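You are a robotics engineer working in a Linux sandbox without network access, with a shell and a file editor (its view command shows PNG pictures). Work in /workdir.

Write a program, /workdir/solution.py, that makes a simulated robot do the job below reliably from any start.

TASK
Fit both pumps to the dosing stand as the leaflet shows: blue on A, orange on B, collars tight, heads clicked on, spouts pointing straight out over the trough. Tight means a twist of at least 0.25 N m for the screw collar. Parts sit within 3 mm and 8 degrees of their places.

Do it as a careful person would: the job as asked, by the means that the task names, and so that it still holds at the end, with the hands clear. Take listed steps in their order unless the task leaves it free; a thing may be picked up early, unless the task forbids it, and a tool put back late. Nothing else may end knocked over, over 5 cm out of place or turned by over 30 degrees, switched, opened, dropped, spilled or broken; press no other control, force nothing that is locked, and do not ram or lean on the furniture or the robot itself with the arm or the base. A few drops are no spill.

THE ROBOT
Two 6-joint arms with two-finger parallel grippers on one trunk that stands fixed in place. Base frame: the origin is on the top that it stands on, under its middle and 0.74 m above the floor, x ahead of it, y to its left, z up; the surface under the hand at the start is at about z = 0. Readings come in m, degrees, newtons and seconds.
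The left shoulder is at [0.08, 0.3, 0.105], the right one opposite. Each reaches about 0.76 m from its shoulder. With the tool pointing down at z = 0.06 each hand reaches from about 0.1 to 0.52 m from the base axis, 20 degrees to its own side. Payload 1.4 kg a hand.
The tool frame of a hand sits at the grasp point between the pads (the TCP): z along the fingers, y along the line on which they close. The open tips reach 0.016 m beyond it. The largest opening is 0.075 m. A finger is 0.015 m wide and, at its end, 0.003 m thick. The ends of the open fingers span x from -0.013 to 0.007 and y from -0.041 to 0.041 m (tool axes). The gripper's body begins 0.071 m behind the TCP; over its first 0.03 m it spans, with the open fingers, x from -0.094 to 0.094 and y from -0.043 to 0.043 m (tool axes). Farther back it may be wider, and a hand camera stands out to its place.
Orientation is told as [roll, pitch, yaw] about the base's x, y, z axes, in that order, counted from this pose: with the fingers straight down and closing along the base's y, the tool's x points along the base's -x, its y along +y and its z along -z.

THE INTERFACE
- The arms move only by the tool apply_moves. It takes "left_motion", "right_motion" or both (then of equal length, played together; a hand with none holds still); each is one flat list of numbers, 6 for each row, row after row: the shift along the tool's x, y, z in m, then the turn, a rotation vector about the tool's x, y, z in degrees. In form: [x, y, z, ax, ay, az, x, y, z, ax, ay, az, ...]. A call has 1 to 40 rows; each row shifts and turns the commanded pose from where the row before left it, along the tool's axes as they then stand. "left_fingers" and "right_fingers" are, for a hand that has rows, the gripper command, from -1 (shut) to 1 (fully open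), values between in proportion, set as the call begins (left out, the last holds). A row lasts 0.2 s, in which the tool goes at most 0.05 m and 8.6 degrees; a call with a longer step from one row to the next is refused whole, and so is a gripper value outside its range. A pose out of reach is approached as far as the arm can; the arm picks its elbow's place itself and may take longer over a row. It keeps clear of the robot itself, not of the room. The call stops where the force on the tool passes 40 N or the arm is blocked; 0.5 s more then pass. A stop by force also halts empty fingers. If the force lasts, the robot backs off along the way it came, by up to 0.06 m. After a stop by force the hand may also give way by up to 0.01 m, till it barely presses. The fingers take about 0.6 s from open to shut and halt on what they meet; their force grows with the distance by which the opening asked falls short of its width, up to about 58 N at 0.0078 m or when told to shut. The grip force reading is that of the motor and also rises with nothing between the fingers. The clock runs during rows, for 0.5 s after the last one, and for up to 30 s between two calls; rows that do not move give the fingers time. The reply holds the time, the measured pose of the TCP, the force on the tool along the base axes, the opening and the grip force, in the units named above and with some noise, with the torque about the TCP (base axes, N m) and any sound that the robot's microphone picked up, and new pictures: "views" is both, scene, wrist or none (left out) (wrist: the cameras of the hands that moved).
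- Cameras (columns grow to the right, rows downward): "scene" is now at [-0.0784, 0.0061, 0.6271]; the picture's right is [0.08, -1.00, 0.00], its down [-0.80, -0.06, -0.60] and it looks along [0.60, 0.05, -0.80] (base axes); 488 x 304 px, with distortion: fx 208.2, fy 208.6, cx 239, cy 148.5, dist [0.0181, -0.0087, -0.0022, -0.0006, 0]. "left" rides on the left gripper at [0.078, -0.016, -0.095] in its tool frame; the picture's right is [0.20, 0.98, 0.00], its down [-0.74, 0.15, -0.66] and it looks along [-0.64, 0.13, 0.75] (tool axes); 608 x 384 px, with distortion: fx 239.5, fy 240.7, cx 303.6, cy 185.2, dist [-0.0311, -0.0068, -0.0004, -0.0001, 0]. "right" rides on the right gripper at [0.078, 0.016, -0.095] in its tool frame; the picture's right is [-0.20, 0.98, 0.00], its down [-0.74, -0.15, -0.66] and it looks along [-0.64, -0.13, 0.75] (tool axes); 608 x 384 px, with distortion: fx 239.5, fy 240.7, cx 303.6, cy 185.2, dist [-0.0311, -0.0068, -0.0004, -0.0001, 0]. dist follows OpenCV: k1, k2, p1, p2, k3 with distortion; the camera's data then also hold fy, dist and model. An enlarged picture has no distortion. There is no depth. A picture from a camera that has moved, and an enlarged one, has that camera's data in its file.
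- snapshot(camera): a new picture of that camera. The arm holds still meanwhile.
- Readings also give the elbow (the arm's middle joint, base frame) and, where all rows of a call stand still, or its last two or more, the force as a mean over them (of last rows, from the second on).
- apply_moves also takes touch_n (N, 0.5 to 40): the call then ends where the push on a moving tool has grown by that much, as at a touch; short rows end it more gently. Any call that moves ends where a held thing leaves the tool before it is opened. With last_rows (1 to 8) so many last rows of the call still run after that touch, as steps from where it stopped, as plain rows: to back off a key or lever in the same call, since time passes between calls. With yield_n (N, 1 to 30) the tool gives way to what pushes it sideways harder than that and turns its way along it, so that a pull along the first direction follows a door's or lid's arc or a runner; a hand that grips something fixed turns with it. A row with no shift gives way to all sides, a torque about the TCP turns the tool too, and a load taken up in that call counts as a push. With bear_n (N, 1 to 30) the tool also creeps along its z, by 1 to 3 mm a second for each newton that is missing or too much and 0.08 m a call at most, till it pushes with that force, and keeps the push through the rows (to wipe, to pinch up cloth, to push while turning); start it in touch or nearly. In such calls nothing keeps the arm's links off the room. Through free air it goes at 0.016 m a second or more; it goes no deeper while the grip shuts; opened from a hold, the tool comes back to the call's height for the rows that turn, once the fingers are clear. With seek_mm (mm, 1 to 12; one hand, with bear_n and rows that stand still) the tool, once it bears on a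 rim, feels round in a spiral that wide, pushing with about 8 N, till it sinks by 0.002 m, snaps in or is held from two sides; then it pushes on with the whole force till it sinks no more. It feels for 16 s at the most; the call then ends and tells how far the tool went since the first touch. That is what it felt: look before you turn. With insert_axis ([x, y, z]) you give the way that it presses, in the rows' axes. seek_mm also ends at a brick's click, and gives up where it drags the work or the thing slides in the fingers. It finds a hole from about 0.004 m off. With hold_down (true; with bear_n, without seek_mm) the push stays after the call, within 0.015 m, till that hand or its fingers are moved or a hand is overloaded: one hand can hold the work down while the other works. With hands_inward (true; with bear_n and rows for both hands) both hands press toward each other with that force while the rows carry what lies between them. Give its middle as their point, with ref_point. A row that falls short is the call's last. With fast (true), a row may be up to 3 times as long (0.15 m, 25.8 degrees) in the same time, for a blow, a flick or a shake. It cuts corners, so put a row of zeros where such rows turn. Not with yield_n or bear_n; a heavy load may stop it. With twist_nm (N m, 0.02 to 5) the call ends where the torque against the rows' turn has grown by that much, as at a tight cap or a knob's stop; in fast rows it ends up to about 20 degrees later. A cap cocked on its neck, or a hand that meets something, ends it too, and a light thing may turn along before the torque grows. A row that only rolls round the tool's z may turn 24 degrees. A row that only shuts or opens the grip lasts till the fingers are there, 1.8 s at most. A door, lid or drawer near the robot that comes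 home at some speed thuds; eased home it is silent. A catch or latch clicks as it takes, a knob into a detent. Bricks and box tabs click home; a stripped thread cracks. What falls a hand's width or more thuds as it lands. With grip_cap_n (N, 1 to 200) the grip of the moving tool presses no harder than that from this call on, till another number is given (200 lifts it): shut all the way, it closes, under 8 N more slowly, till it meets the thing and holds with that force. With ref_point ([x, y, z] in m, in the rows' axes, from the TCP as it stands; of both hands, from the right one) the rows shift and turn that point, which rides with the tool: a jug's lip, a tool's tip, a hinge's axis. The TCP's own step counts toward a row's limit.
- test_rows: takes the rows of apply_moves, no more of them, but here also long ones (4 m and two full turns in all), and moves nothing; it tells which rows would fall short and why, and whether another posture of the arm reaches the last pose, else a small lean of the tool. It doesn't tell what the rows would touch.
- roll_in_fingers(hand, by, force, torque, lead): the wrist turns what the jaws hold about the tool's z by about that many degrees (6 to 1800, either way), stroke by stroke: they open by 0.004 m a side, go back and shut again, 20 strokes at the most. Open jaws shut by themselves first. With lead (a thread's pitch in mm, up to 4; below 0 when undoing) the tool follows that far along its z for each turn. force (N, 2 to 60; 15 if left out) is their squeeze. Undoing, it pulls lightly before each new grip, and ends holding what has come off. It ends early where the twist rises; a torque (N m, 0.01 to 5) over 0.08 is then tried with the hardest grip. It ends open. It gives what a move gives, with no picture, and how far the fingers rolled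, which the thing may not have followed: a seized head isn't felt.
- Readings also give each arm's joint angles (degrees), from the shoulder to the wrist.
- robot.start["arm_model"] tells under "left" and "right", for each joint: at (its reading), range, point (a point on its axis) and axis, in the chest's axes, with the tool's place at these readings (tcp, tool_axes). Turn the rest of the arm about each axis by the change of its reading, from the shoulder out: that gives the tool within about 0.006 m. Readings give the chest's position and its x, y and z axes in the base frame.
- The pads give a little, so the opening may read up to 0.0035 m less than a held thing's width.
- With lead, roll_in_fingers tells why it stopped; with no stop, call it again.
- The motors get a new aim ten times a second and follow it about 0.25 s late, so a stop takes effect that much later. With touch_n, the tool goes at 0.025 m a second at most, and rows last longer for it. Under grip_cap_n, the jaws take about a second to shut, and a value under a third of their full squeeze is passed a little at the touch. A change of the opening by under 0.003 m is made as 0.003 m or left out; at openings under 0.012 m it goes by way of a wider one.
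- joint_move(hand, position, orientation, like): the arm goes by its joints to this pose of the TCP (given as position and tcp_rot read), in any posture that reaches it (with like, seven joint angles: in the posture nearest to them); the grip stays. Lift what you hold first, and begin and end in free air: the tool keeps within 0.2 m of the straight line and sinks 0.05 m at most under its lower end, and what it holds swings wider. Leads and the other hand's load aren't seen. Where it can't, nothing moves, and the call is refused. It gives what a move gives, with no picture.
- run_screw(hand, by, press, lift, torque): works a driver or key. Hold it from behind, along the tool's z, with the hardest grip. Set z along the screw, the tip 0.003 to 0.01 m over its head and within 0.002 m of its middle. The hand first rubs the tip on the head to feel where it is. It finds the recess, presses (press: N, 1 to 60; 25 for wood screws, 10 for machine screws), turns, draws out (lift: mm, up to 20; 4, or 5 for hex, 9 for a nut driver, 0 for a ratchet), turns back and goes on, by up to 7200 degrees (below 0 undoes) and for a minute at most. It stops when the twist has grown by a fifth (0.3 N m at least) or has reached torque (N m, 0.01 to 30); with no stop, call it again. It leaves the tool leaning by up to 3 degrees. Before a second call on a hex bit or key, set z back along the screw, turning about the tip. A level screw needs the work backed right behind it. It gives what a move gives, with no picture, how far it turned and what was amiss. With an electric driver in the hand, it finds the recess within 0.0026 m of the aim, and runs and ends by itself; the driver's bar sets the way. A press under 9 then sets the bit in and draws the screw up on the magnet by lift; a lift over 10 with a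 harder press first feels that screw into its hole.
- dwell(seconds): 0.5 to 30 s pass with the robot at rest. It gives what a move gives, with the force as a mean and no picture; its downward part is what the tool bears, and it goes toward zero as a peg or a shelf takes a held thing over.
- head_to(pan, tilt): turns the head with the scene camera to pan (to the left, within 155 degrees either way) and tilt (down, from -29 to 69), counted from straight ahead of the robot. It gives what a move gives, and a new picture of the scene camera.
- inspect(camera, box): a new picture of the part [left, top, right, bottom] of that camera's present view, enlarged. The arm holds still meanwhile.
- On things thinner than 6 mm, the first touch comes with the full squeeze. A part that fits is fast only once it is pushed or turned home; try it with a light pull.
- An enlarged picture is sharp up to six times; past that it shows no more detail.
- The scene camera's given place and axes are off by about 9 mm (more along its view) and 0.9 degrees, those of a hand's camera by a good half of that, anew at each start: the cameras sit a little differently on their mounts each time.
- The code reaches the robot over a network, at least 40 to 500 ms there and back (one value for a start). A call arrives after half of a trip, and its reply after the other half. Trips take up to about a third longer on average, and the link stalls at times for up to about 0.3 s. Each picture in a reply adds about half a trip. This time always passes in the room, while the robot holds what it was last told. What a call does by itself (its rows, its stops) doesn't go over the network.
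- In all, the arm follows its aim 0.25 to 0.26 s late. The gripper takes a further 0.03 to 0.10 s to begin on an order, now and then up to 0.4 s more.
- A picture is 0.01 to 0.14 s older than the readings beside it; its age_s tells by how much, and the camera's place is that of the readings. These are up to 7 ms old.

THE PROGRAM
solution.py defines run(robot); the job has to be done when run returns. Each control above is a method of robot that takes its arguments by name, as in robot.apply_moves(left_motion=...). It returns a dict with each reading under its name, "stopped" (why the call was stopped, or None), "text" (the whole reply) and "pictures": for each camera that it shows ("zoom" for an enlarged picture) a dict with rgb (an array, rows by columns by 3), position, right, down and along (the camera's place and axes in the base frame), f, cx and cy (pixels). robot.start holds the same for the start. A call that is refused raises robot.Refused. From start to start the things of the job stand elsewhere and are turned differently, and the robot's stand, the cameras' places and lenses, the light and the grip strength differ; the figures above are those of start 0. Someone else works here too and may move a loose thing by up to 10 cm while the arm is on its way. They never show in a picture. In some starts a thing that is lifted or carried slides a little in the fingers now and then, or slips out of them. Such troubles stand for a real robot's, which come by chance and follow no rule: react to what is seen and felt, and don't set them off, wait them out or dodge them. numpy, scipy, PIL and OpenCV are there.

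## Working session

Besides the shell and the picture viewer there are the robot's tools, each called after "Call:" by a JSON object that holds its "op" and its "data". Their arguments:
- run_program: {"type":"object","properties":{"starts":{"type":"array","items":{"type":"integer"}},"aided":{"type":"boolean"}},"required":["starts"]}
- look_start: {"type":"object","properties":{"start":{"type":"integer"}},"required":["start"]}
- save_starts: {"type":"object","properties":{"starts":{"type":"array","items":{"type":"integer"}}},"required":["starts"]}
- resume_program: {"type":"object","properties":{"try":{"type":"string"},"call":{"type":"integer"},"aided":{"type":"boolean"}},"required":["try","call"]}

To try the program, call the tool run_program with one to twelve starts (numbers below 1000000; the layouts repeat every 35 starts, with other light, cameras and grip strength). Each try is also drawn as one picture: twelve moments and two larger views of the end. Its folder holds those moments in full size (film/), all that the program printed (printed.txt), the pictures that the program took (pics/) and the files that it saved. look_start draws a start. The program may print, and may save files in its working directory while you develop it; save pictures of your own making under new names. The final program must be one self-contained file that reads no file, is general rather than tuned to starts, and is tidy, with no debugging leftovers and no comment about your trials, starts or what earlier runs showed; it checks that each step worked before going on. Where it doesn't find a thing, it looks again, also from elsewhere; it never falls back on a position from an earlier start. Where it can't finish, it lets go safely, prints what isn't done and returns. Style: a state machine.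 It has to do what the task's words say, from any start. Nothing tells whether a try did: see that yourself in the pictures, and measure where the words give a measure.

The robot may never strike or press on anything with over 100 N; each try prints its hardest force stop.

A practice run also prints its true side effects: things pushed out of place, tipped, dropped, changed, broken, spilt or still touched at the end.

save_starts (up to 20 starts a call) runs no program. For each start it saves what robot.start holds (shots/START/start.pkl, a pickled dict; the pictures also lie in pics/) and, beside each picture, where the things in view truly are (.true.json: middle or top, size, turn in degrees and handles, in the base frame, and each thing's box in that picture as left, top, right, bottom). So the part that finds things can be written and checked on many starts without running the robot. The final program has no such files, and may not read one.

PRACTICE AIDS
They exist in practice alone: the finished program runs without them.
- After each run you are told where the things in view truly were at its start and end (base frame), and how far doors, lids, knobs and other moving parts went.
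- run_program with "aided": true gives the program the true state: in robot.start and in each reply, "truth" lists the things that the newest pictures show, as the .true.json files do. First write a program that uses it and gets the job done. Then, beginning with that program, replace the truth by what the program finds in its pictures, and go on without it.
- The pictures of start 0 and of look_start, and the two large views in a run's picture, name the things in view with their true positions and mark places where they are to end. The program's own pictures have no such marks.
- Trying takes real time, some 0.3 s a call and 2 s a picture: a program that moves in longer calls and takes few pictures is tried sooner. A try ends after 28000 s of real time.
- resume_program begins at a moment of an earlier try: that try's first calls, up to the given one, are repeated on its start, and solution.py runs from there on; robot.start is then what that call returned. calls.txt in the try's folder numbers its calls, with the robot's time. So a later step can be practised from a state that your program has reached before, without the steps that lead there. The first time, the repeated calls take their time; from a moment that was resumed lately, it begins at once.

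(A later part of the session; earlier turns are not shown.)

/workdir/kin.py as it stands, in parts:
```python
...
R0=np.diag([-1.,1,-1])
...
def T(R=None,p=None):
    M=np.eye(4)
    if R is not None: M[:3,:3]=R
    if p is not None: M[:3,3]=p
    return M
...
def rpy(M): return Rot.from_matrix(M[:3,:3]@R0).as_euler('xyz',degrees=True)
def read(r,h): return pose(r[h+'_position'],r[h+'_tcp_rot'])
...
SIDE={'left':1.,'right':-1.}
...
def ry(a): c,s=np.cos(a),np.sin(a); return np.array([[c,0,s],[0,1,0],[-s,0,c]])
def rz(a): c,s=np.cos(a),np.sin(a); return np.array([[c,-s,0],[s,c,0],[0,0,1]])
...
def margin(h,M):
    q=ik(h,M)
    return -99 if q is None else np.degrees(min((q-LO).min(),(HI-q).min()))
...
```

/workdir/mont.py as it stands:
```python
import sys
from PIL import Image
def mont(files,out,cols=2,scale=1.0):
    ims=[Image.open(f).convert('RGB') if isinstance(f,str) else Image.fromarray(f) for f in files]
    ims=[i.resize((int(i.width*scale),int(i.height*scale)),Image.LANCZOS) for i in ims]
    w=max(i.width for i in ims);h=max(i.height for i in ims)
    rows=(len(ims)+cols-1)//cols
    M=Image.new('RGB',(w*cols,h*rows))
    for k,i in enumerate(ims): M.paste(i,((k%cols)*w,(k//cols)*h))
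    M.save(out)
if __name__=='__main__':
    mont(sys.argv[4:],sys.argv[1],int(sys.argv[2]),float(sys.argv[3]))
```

```bash
cd /workdir; cat > rec.py <<'E'
import pickle,time
class Rec:
    """Development wrapper: logs every call and reply to log.pkl."""
    def __init__(s,robot):
        s._r=robot; s.start=robot.start; s.Refused=robot.Refused; s._f=open('log.pkl','wb'); s.n=0
        pickle.dump(('start',{},robot.start),s._f)
    def __getattr__(s,n):
        fn=getattr(s._r,n)
        def g(**k):
            t=time.time(); r=fn(**k); r['wall']=time.time()-t; s.n+=1
            pickle.dump((n,k,r),s._f); s._f.flush(); return r
        return g
def load(d):
    import glob
    d=sorted(glob.glob(f'/workdir/runs/{d}*'))[0]
    out=[]
    with open(d+'/log.pkl','rb') as f:
        while True:
            try: out.append(pickle.load(f))
            except Exception: break
    return out
E
cat > solution.py <<'E'
import sys,os,time
sys.path.insert(0,'/workdir')
from kin import *
from rec import Rec
def proj(p,X):
    c=(np.asarray(X)-p['position'])@np.array([p['right'],p['down'],p['along']]).T
    return c[:2]/c[2]*p['f']+[p['cx'],p['cy']]
def run(robot):
    robot=Rec(robot); s=robot.start
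    tr=s['truth']
    def jm(h,p,az,lean,roll=0):
        M=T(rz(np.radians(az))@ry(np.radians(-lean))@R0@rz(np.radians(roll)),p)
        m=margin(h,M)
        if m<0: print('skip',h,p,az,lean,m); return False
        try: r=robot.joint_move(hand=h,position=list(map(float,p)),orientation=list(map(float,rpy(M))))
        except robot.Refused as e: print('refused',h,p,az,lean,e); return False
        print(robot.n,h,p,az,lean,r['time_s'],r['stopped'],np.round((read(r,h)-M)[:3,3]*1000,1),'%.1f'%r['wall']); return True
    def zoom(cam,pic,X,z):
        u=proj(pic,X); H,W=pic['rgb'].shape[:2]; w,hh=W/z/2,H/z/2
        u=np.clip(u,[w,hh],[W-w,H-hh])
        r=robot.inspect(camera=cam,box=[float(u[0]-w),float(u[1]-hh),float(u[0]+w),float(u[1]+hh)]); print(robot.n,'zoom',r['text'],'%.1f'%r['wall'])
    def snap(h):
        r=robot.snapshot(camera=h); print(robot.n,'snap','%.1f'%r['wall']); return r['pictures'][h]
    jm('left',[0.14,0.56,0.2],72,20); jm('right',[0.14,-0.56,0.2],-72,20)
    robot.head_to(pan=70,tilt=45);robot.head_to(pan=-70,tilt=45)
    pic=robot.head_to(pan=0,tilt=57)['pictures']['scene']
    for t in tr:
        if 'leaflet' not in t['name']: zoom('scene',pic,t['centre'],2.8 if t['size'][0]>0.1 else 6.5)
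    # gripper from the scene camera
    for roll in (0,90,-90):
        if jm('left',[0.25,0.0,0.30],-75,75,roll): zoom('scene',pic,[0.23,0.08,0.32],2.0)
    if jm('left',[0.25,0.05,0.18],-50,10,0): zoom('scene',pic,[0.25,0.07,0.25],2.0)
    for p,az,lean in [([0.2,0.1,0.2],-60,20),([0.25,0.15,0.2],-90,30),([0.3,0.1,0.2],-130,20),([0.25,0.05,0.2],50,-40),([0.3,0.2,0.22],-20,20)]:
        if jm('left',p,az,lean):
            q=snap('left'); zoom('left',q,[0.24,0,0.09],2.5)
    jm('left',[0.14,0.56,0.2],72,20)
    for p,az,lean in [([0.2,-0.15,0.2],60,20),([0.25,-0.15,0.2],90,30),([0.24,-0.09,0.15],70,55),([0.3,-0.15,0.2],130,20),([0.25,-0.05,0.2],-50,-40),([0.3,-0.2,0.22],20,20)]:
        if jm('right',p,az,lean):
            q=snap('right'); zoom('right',q,[0.24,0,0.09],2.5)
E
```

```text
(no output)
```

Call:
{"op": "run_program", "data": {"starts": [0], "aided": true}}

```text
start 0: the program ran to its end; ended at 41 s after 46 calls; force stops 0; side effects: none; picture: runs/004_start0/film.png
truly, at the start (base frame, m): dosing stand middle [0.237, -0.02, 0.057], turned 2.0 degrees; blue pump barrel middle [0.485, 0.128, 0.014], turned -41.0 degrees; blue stroke ring middle [0.278, -0.339, 0.014], turned 139.0 degrees; orange pump barrel middle [0.409, -0.241, 0.022], turned 143.0 degrees; orange stroke ring middle [0.355, 0.351, 0.013], turned 5.0 degrees; screw collar middle [0.336, 0.135, 0.018], turned -13.0 degrees; blue pump head middle [0.223, 0.206, 0.017], turned -137.0 degrees; screw collar middle [0.26, -0.163, 0.016], turned 165.0 degrees; orange pump head middle [0.373, -0.311, 0.022], turned -89.0 degrees; second pump parts board middle [0.34, -0.265, 0.055], turned -90.0 degrees; first pump parts board middle [0.34, 0.225, 0.055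], turned -90.0 degrees; pump leaflet middle [0.6, -0.085, 0.133], turned -86.0 degrees
truly, at the end (base frame, m): dosing stand middle [0.237, -0.02, 0.057], turned 2.0 degrees; blue pump barrel middle [0.485, 0.128, 0.014], turned -41.0 degrees; blue stroke ring middle [0.278, -0.339, 0.014], turned 139.0 degrees; orange pump barrel middle [0.409, -0.241, 0.022], turned 143.0 degrees; orange stroke ring middle [0.355, 0.351, 0.013], turned 5.0 degrees; screw collar middle [0.336, 0.135, 0.018], turned -13.0 degrees; blue pump head middle [0.223, 0.206, 0.017], turned -137.0 degrees; screw collar middle [0.26, -0.163, 0.016], turned 165.0 degrees; orange pump head middle [0.373, -0.311, 0.022], turned -89.0 degrees; second pump parts board middle [0.34, -0.265, 0.055], turned -90.0 degrees; pump leaflet middle [0.6, -0.085, 0.133], turned -86.0 degrees; first pump parts board middle [0.34, 0.225, 0.055], turned -90.0 degrees
1 left [0.14, 0.56, 0.2] 72 20 1.7 None [ 0.4  0.8 -0.8] 1.2
2 right [0.14, -0.56, 0.2] -72 20 3.5 None [ 0.7 -1.9 -0.6] 1.4
6 zoom 2.81 times; it has an f, cx and cy of its own 0.9
7 zoom 6.51 times; it has an f, cx and cy of its own 0.9
8 zoom 6.55 times; it has an f, cx and cy of its own 0.8
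9 zoom 6.52 times; it has an f, cx and cy of its own 0.7
10 zoom 6.56 times; it has an f, cx and cy of its own 0.8
11 zoom 6.51 times; it has an f, cx and cy of its own 0.8
12 zoom 6.53 times; it has an f, cx and cy of its own 0.8
13 zoom 6.52 times; it has an f, cx and cy of its own 0.9
14 zoom 6.53 times; it has an f, cx and cy of its own 0.7
15 zoom 2.82 times; it has an f, cx and cy of its own 1.0
16 zoom 2.82 times; it has an f, cx and cy of its own 0.9
17 left [0.25, 0.0, 0.3] -75 75 17.1 None [ 1.7  0.8 -0.5] 2.4
18 zoom 2.01 times; it has an f, cx and cy of its own 1.3
19 left [0.25, 0.0, 0.3] -75 75 18.9 None [ 0.8  0.1 -0.3] 1.6
20 zoom 2.01 times; it has an f, cx and cy of its own 1.0
21 left [0.25, 0.0, 0.3] -75 75 21.4 None [-1.7 -0.2 -1.9] 2.0
22 zoom 2.01 times; it has an f, cx and cy of its own 1.0
23 left [0.25, 0.05, 0.18] -50 10 23.1 None [-1.   1.6  1.4] 1.1
24 zoom 2.01 times; it has an f, cx and cy of its own 1.2
25 left [0.2, 0.1, 0.2] -60 20 24.7 None [1.5 0.9 1.6] 0.9
26 snap 1.7
27 zoom 2.45 times; it has an f, cx and cy of its own 1.1
28 left [0.25, 0.15, 0.2] -90 30 26.5 None [ 2.8 -0.6  0. ] 1.3
29 snap 1.1
30 zoom 2.45 times; it has an f, cx and cy of its own 1.1
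skip left [0.3, 0.1, 0.2] -130 20 -8.382580659958759
skip left [0.25, 0.05, 0.2] 50 -40 -1.011509128675714
31 left [0.3, 0.2, 0.22] -20 20 28.6 None [-3.   0.  -1.3] 1.0
32 snap 1.6
33 zoom 2.01 times; it has an f, cx and cy of its own 1.1
34 left [0.14, 0.56, 0.2] 72 20 31.4 None [0.7 2.4 1.5] 1.9
35 right [0.2, -0.15, 0.2] 60 20 33.6 None [2.3 2.5 1. ] 1.5
36 snap 1.9
37 zoom 2.45 times; it has an f, cx and cy of its own 1.4
38 right [0.25, -0.15, 0.2] 90 30 35.6 None [-0.2 -0.5 -0.7] 1.1
39 snap 1.8
40 zoom 2.45 times; it has an f, cx and cy of its own 1.1
41 right [0.24, -0.09, 0.15] 70 55 37.6 None [ 2.4 -0.2  1.9] 1.4
42 snap 2.2
43 zoom 2.41 times; it has an f, cx and cy of its own 1.9
skip right [0.3, -0.15, 0.2] 130 20 -10.241825161453672
skip right [0.25, -0.05, 0.2] -50 -40 -1.011509128675714
44 right [0.3, -0.2, 0.22] 20 20 39.9 None [-1.3  0.9 -1. ] 1.4
45 snap 2.3
46 zoom 2.00 times; it has an f, cx and cy of its own 1.4
```

```bash
cd /workdir; ls runs; cat runs/004*/printed.txt | head -30; ls runs/004*/pics/*.png | xargs -n1 basename | tr '\n' ' '
```

```text
001_start0
003_start0
004_start0
1 left [0.14, 0.56, 0.2] 72 20 1.7 None [ 0.4  0.8 -0.8] 1.2
2 right [0.14, -0.56, 0.2] -72 20 3.5 None [ 0.7 -1.9 -0.6] 1.4
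6 zoom 2.81 times; it has an f, cx and cy of its own 0.9
7 zoom 6.51 times; it has an f, cx and cy of its own 0.9
8 zoom 6.55 times; it has an f, cx and cy of its own 0.8
9 zoom 6.52 times; it has an f, cx and cy of its own 0.7
10 zoom 6.56 times; it has an f, cx and cy of its own 0.8
11 zoom 6.51 times; it has an f, cx and cy of its own 0.8
12 zoom 6.53 times; it has an f, cx and cy of its own 0.8
13 zoom 6.52 times; it has an f, cx and cy of its own 0.9
14 zoom 6.53 times; it has an f, cx and cy of its own 0.7
15 zoom 2.82 times; it has an f, cx and cy of its own 1.0
16 zoom 2.82 times; it has an f, cx and cy of its own 0.9
17 left [0.25, 0.0, 0.3] -75 75 17.1 None [ 1.7  0.8 -0.5] 2.4
18 zoom 2.01 times; it has an f, cx and cy of its own 1.3
19 left [0.25, 0.0, 0.3] -75 75 18.9 None [ 0.8  0.1 -0.3] 1.6
20 zoom 2.01 times; it has an f, cx and cy of its own 1.0
21 left [0.25, 0.0, 0.3] -75 75 21.4 None [-1.7 -0.2 -1.9] 2.0
22 zoom 2.01 times; it has an f, cx and cy of its own 1.0
23 left [0.25, 0.05, 0.18] -50 10 23.1 None [-1.   1.6  1.4] 1.1
24 zoom 2.01 times; it has an f, cx and cy of its own 1.2
25 left [0.2, 0.1, 0.2] -60 20 24.7 None [1.5 0.9 1.6] 0.9
26 snap 1.7
27 zoom 2.45 times; it has an f, cx and cy of its own 1.1
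28 left [0.25, 0.15, 0.2] -90 30 26.5 None [ 2.8 -0.6  0. ] 1.3
29 snap 1.1
30 zoom 2.45 times; it has an f, cx and cy of its own 1.1
skip left [0.3, 0.1, 0.2] -130 20 -8.382580659958759
skip left [0.25, 0.05, 0.2] 50 -40 -1.011509128675714
31 left [0.3, 0.2, 0.22] -20 20 28.6 None [-3.   0.  -1.3] 1.0
000_left.png 000_right.png 000_scene.png 003_scene.png 004_scene.png 005_scene.png 006_zoom.png 007_zoom.png 008_zoom.png 009_zoom.png 010_zoom.png 011_zoom.png 012_zoom.png 013_zoom.png 014_zoom.png 015_zoom.png 016_zoom.png 019_zoom.png 021_zoom.png 023_zoom.png 026_zoom.png 028_left.png 029_zoom.png 031_left.png 032_zoom.png 035_left.png 036_zoom.png 040_right.png 041_zoom.png 043_right.png 044_zoom.png 046_right.png 047_zoom.png 050_right.png 051_zoom.png 
```

```bash
cd /workdir; p=runs/004_start0/pics; python3 mont.py v/a.png 3 1.2 $p/00[345]_scene.png $p/00[789]_zoom.png $p/01[0234]_zoom.png $p/028_left.png $p/043_right.png; python3 mont.py v/b.png 2 1.8 $p/019_zoom.png $p/02[136]_zoom.png
```

```text
(no output)
```

View /workdir/v/a.png

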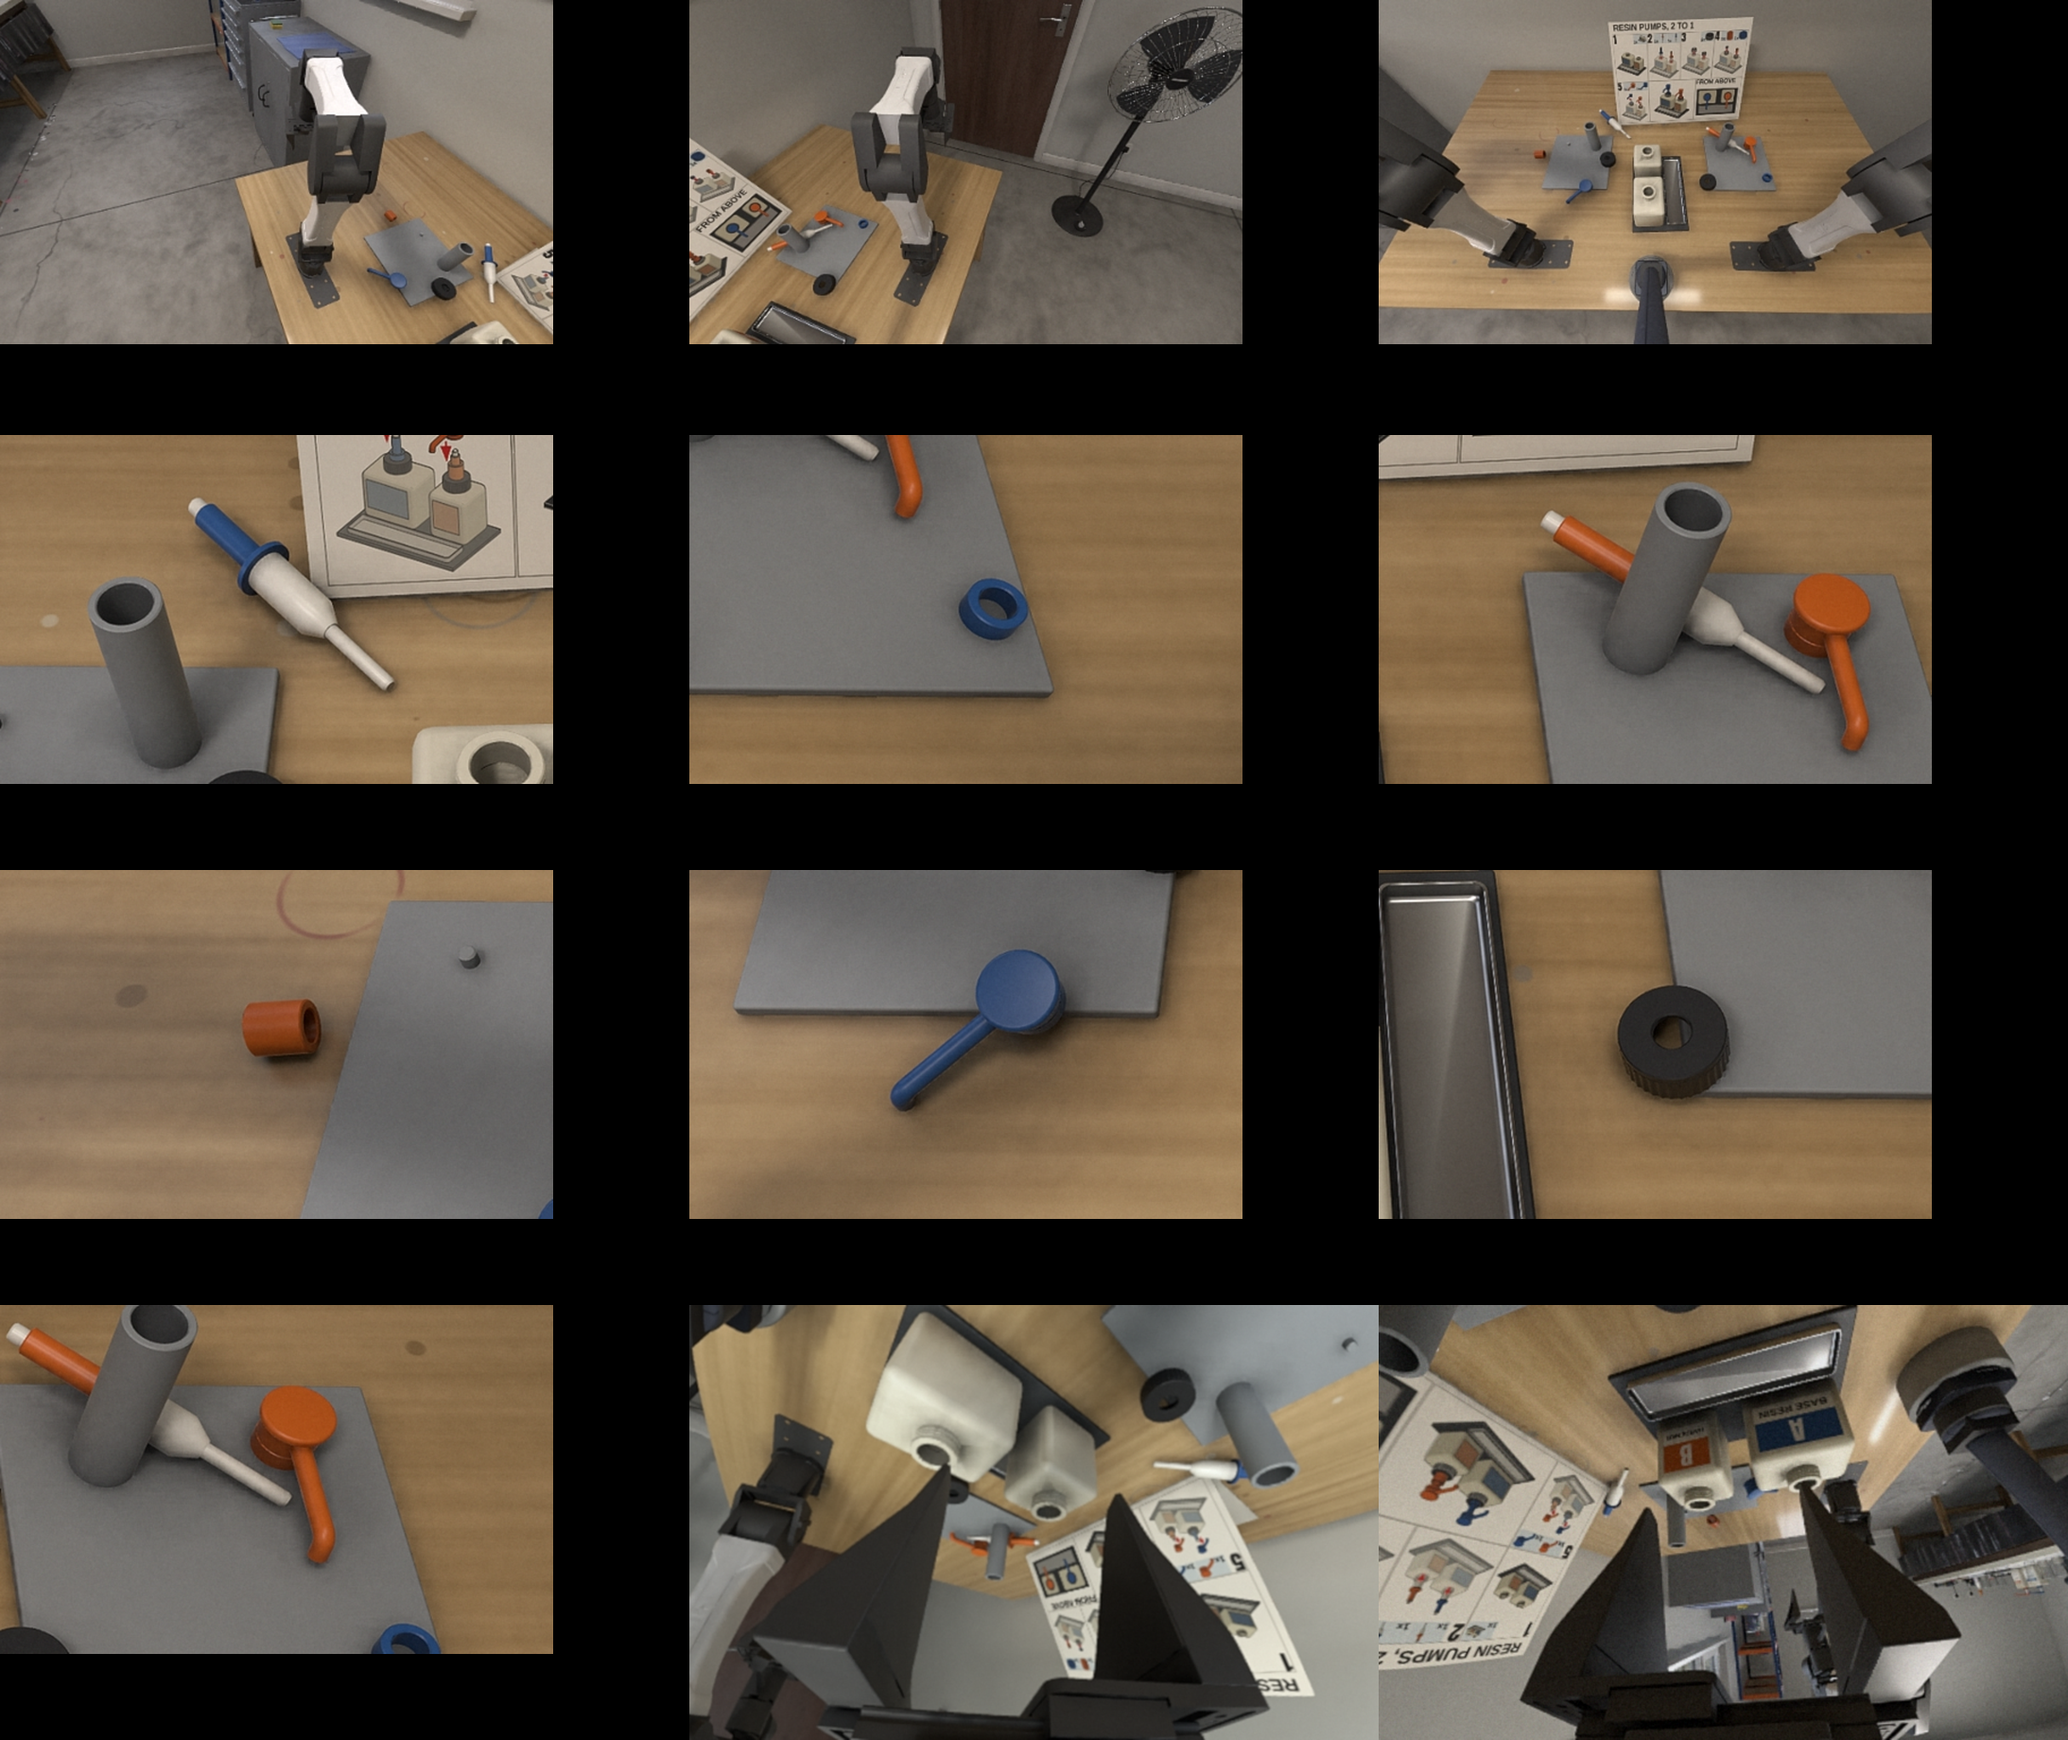

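View /workdir/v/b.png

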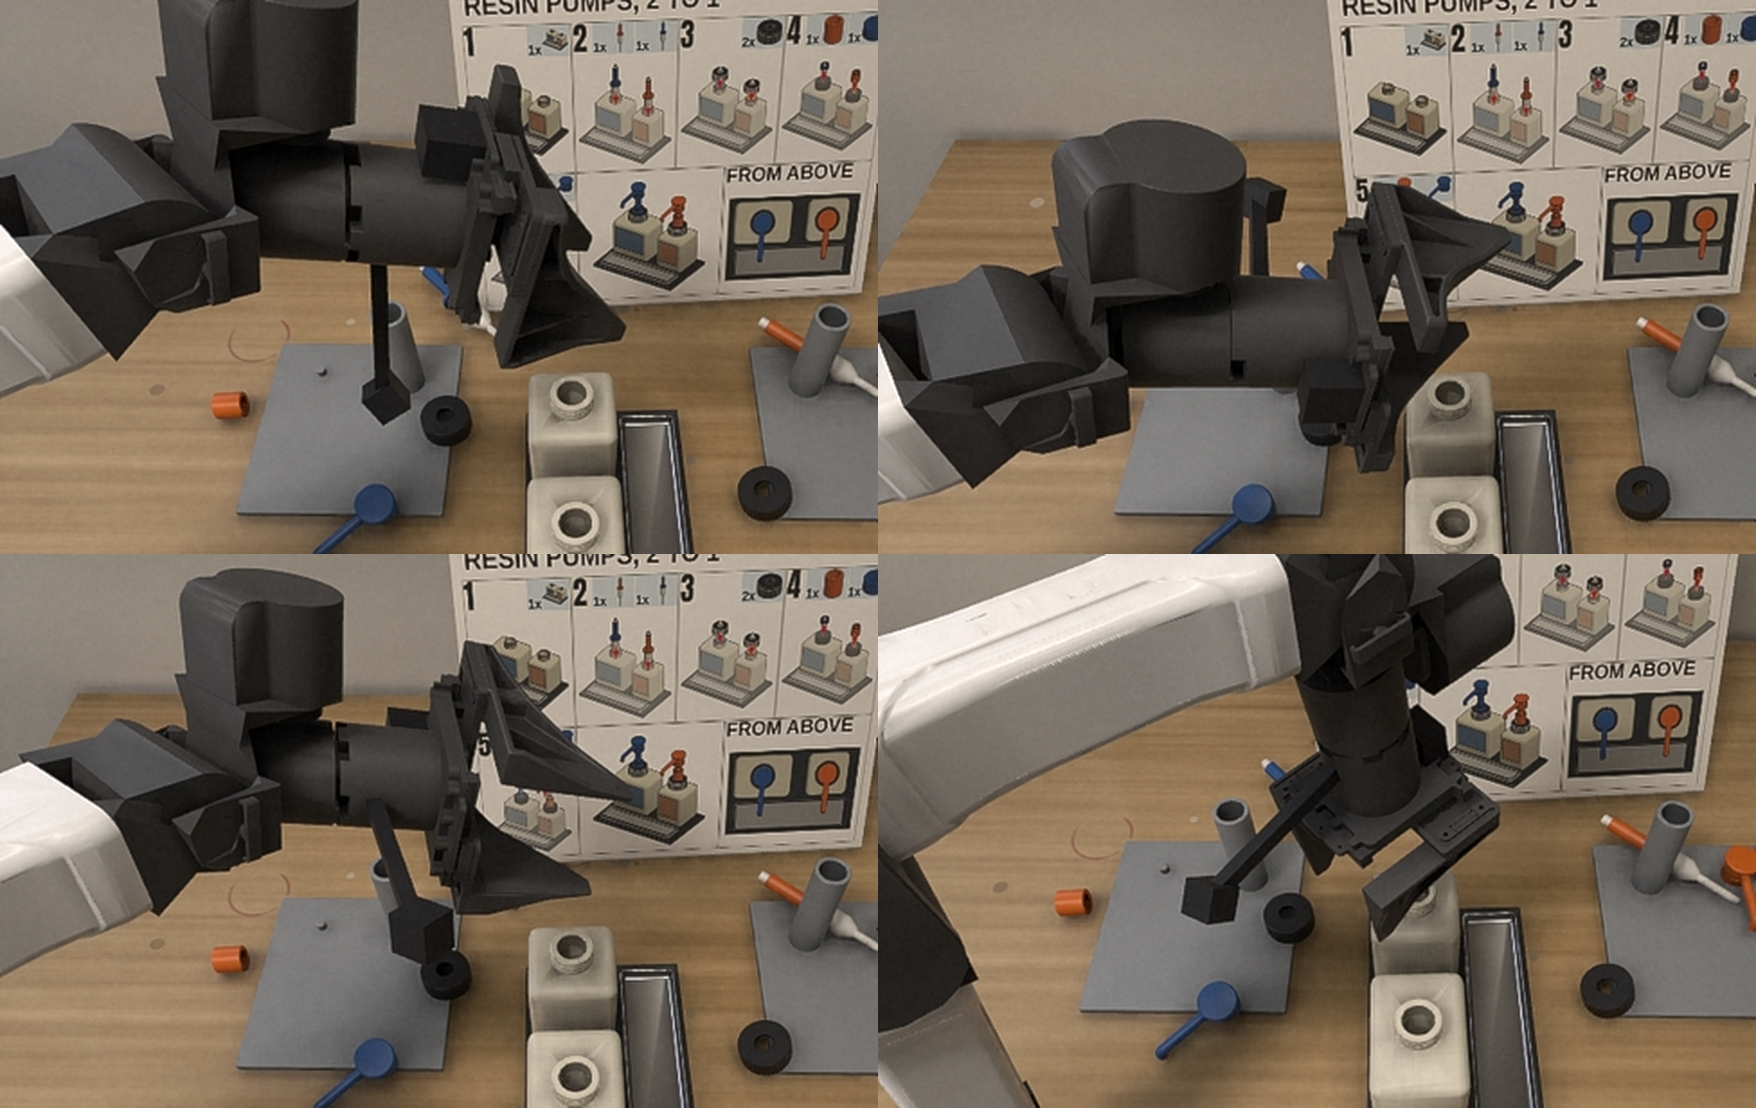

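```bash
cd /workdir
cat > solution.py <<'E'
import sys,os,time
sys.path.insert(0,'/workdir')
from kin import *
from rec import Rec
def proj(p,X):
    c=(np.asarray(X)-p['position'])@np.array([p['right'],p['down'],p['along']]).T
    return c[:2]/c[2]*p['f']+[p['cx'],p['cy']]
def run(robot):
    robot=Rec(robot); s=robot.start
    start=int(os.getcwd().split('start')[-1])
    def jm(h,p,az,lean,roll=0):
        M=T(rz(np.radians(az))@ry(np.radians(-lean))@R0@rz(np.radians(roll)),p)
        if margin(h,M)<3: return False
        try: r=robot.joint_move(hand=h,position=list(map(float,p)),orientation=list(map(float,rpy(M))))
        except robot.Refused as e: print('refused',h,p,az,lean,e); return False
        if r['stopped']: print(r['stopped'])
        return True
    def zoom(cam,pic,X,f):
        z=f/pic['f']
        u=proj(pic,X); H,W=pic['rgb'].shape[:2]; w,hh=W/z/2,H/z/2
        u=np.clip(u,[w,hh],[W-w,H-hh])
        r=robot.inspect(camera=cam,box=[float(u[0]-w),float(u[1]-hh),float(u[0]+w),float(u[1]+hh)])
    jm('left',[0.14,0.56,0.2],72,20); jm('right',[0.14,-0.56,0.2],-72,20)
    r=robot.head_to(pan=0,tilt=57); pic=r['pictures']['scene']
    for y in (0.29,0,-0.31): zoom('scene',pic,[0.31,y,0.02],480)
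    for t in r['truth']:
        if t['size'][0]<0.1: zoom('scene',pic,t['centre'],1200)
        if 'stand' in t['name']: zoom('scene',pic,t['centre'],650)
    if start<4:
        rng=np.random.default_rng(start)
        for h in SIDE:
            sg=SIDE[h]; n=0
            jm(h,[0.3,sg*0.25,0.22],0,25)
            while n<(22 if start<2 else 12):
                p=[rng.uniform(0.2,0.36),sg*rng.uniform(-0.02,0.33),rng.uniform(0.165,0.24)]
                az=np.degrees(np.arctan2(p[1]-0.3*sg,p[0]-0.06))+sg*rng.uniform(-90,40)
                if jm(h,p,az,rng.uniform(-25,45)): n+=1; robot.snapshot(camera=h)
            jm(h,[0.3,sg*0.25,0.22],0,25)
            jm(h,[0.14,sg*0.56,0.2],sg*72,20)
            for g in (0.3,-0.3,-1):
                robot.apply_moves(**{h+'_motion':[0]*18,h+'_fingers':g,'views':'wrist'})
    print(time.ctime())
E
```

```text
(no output)
```

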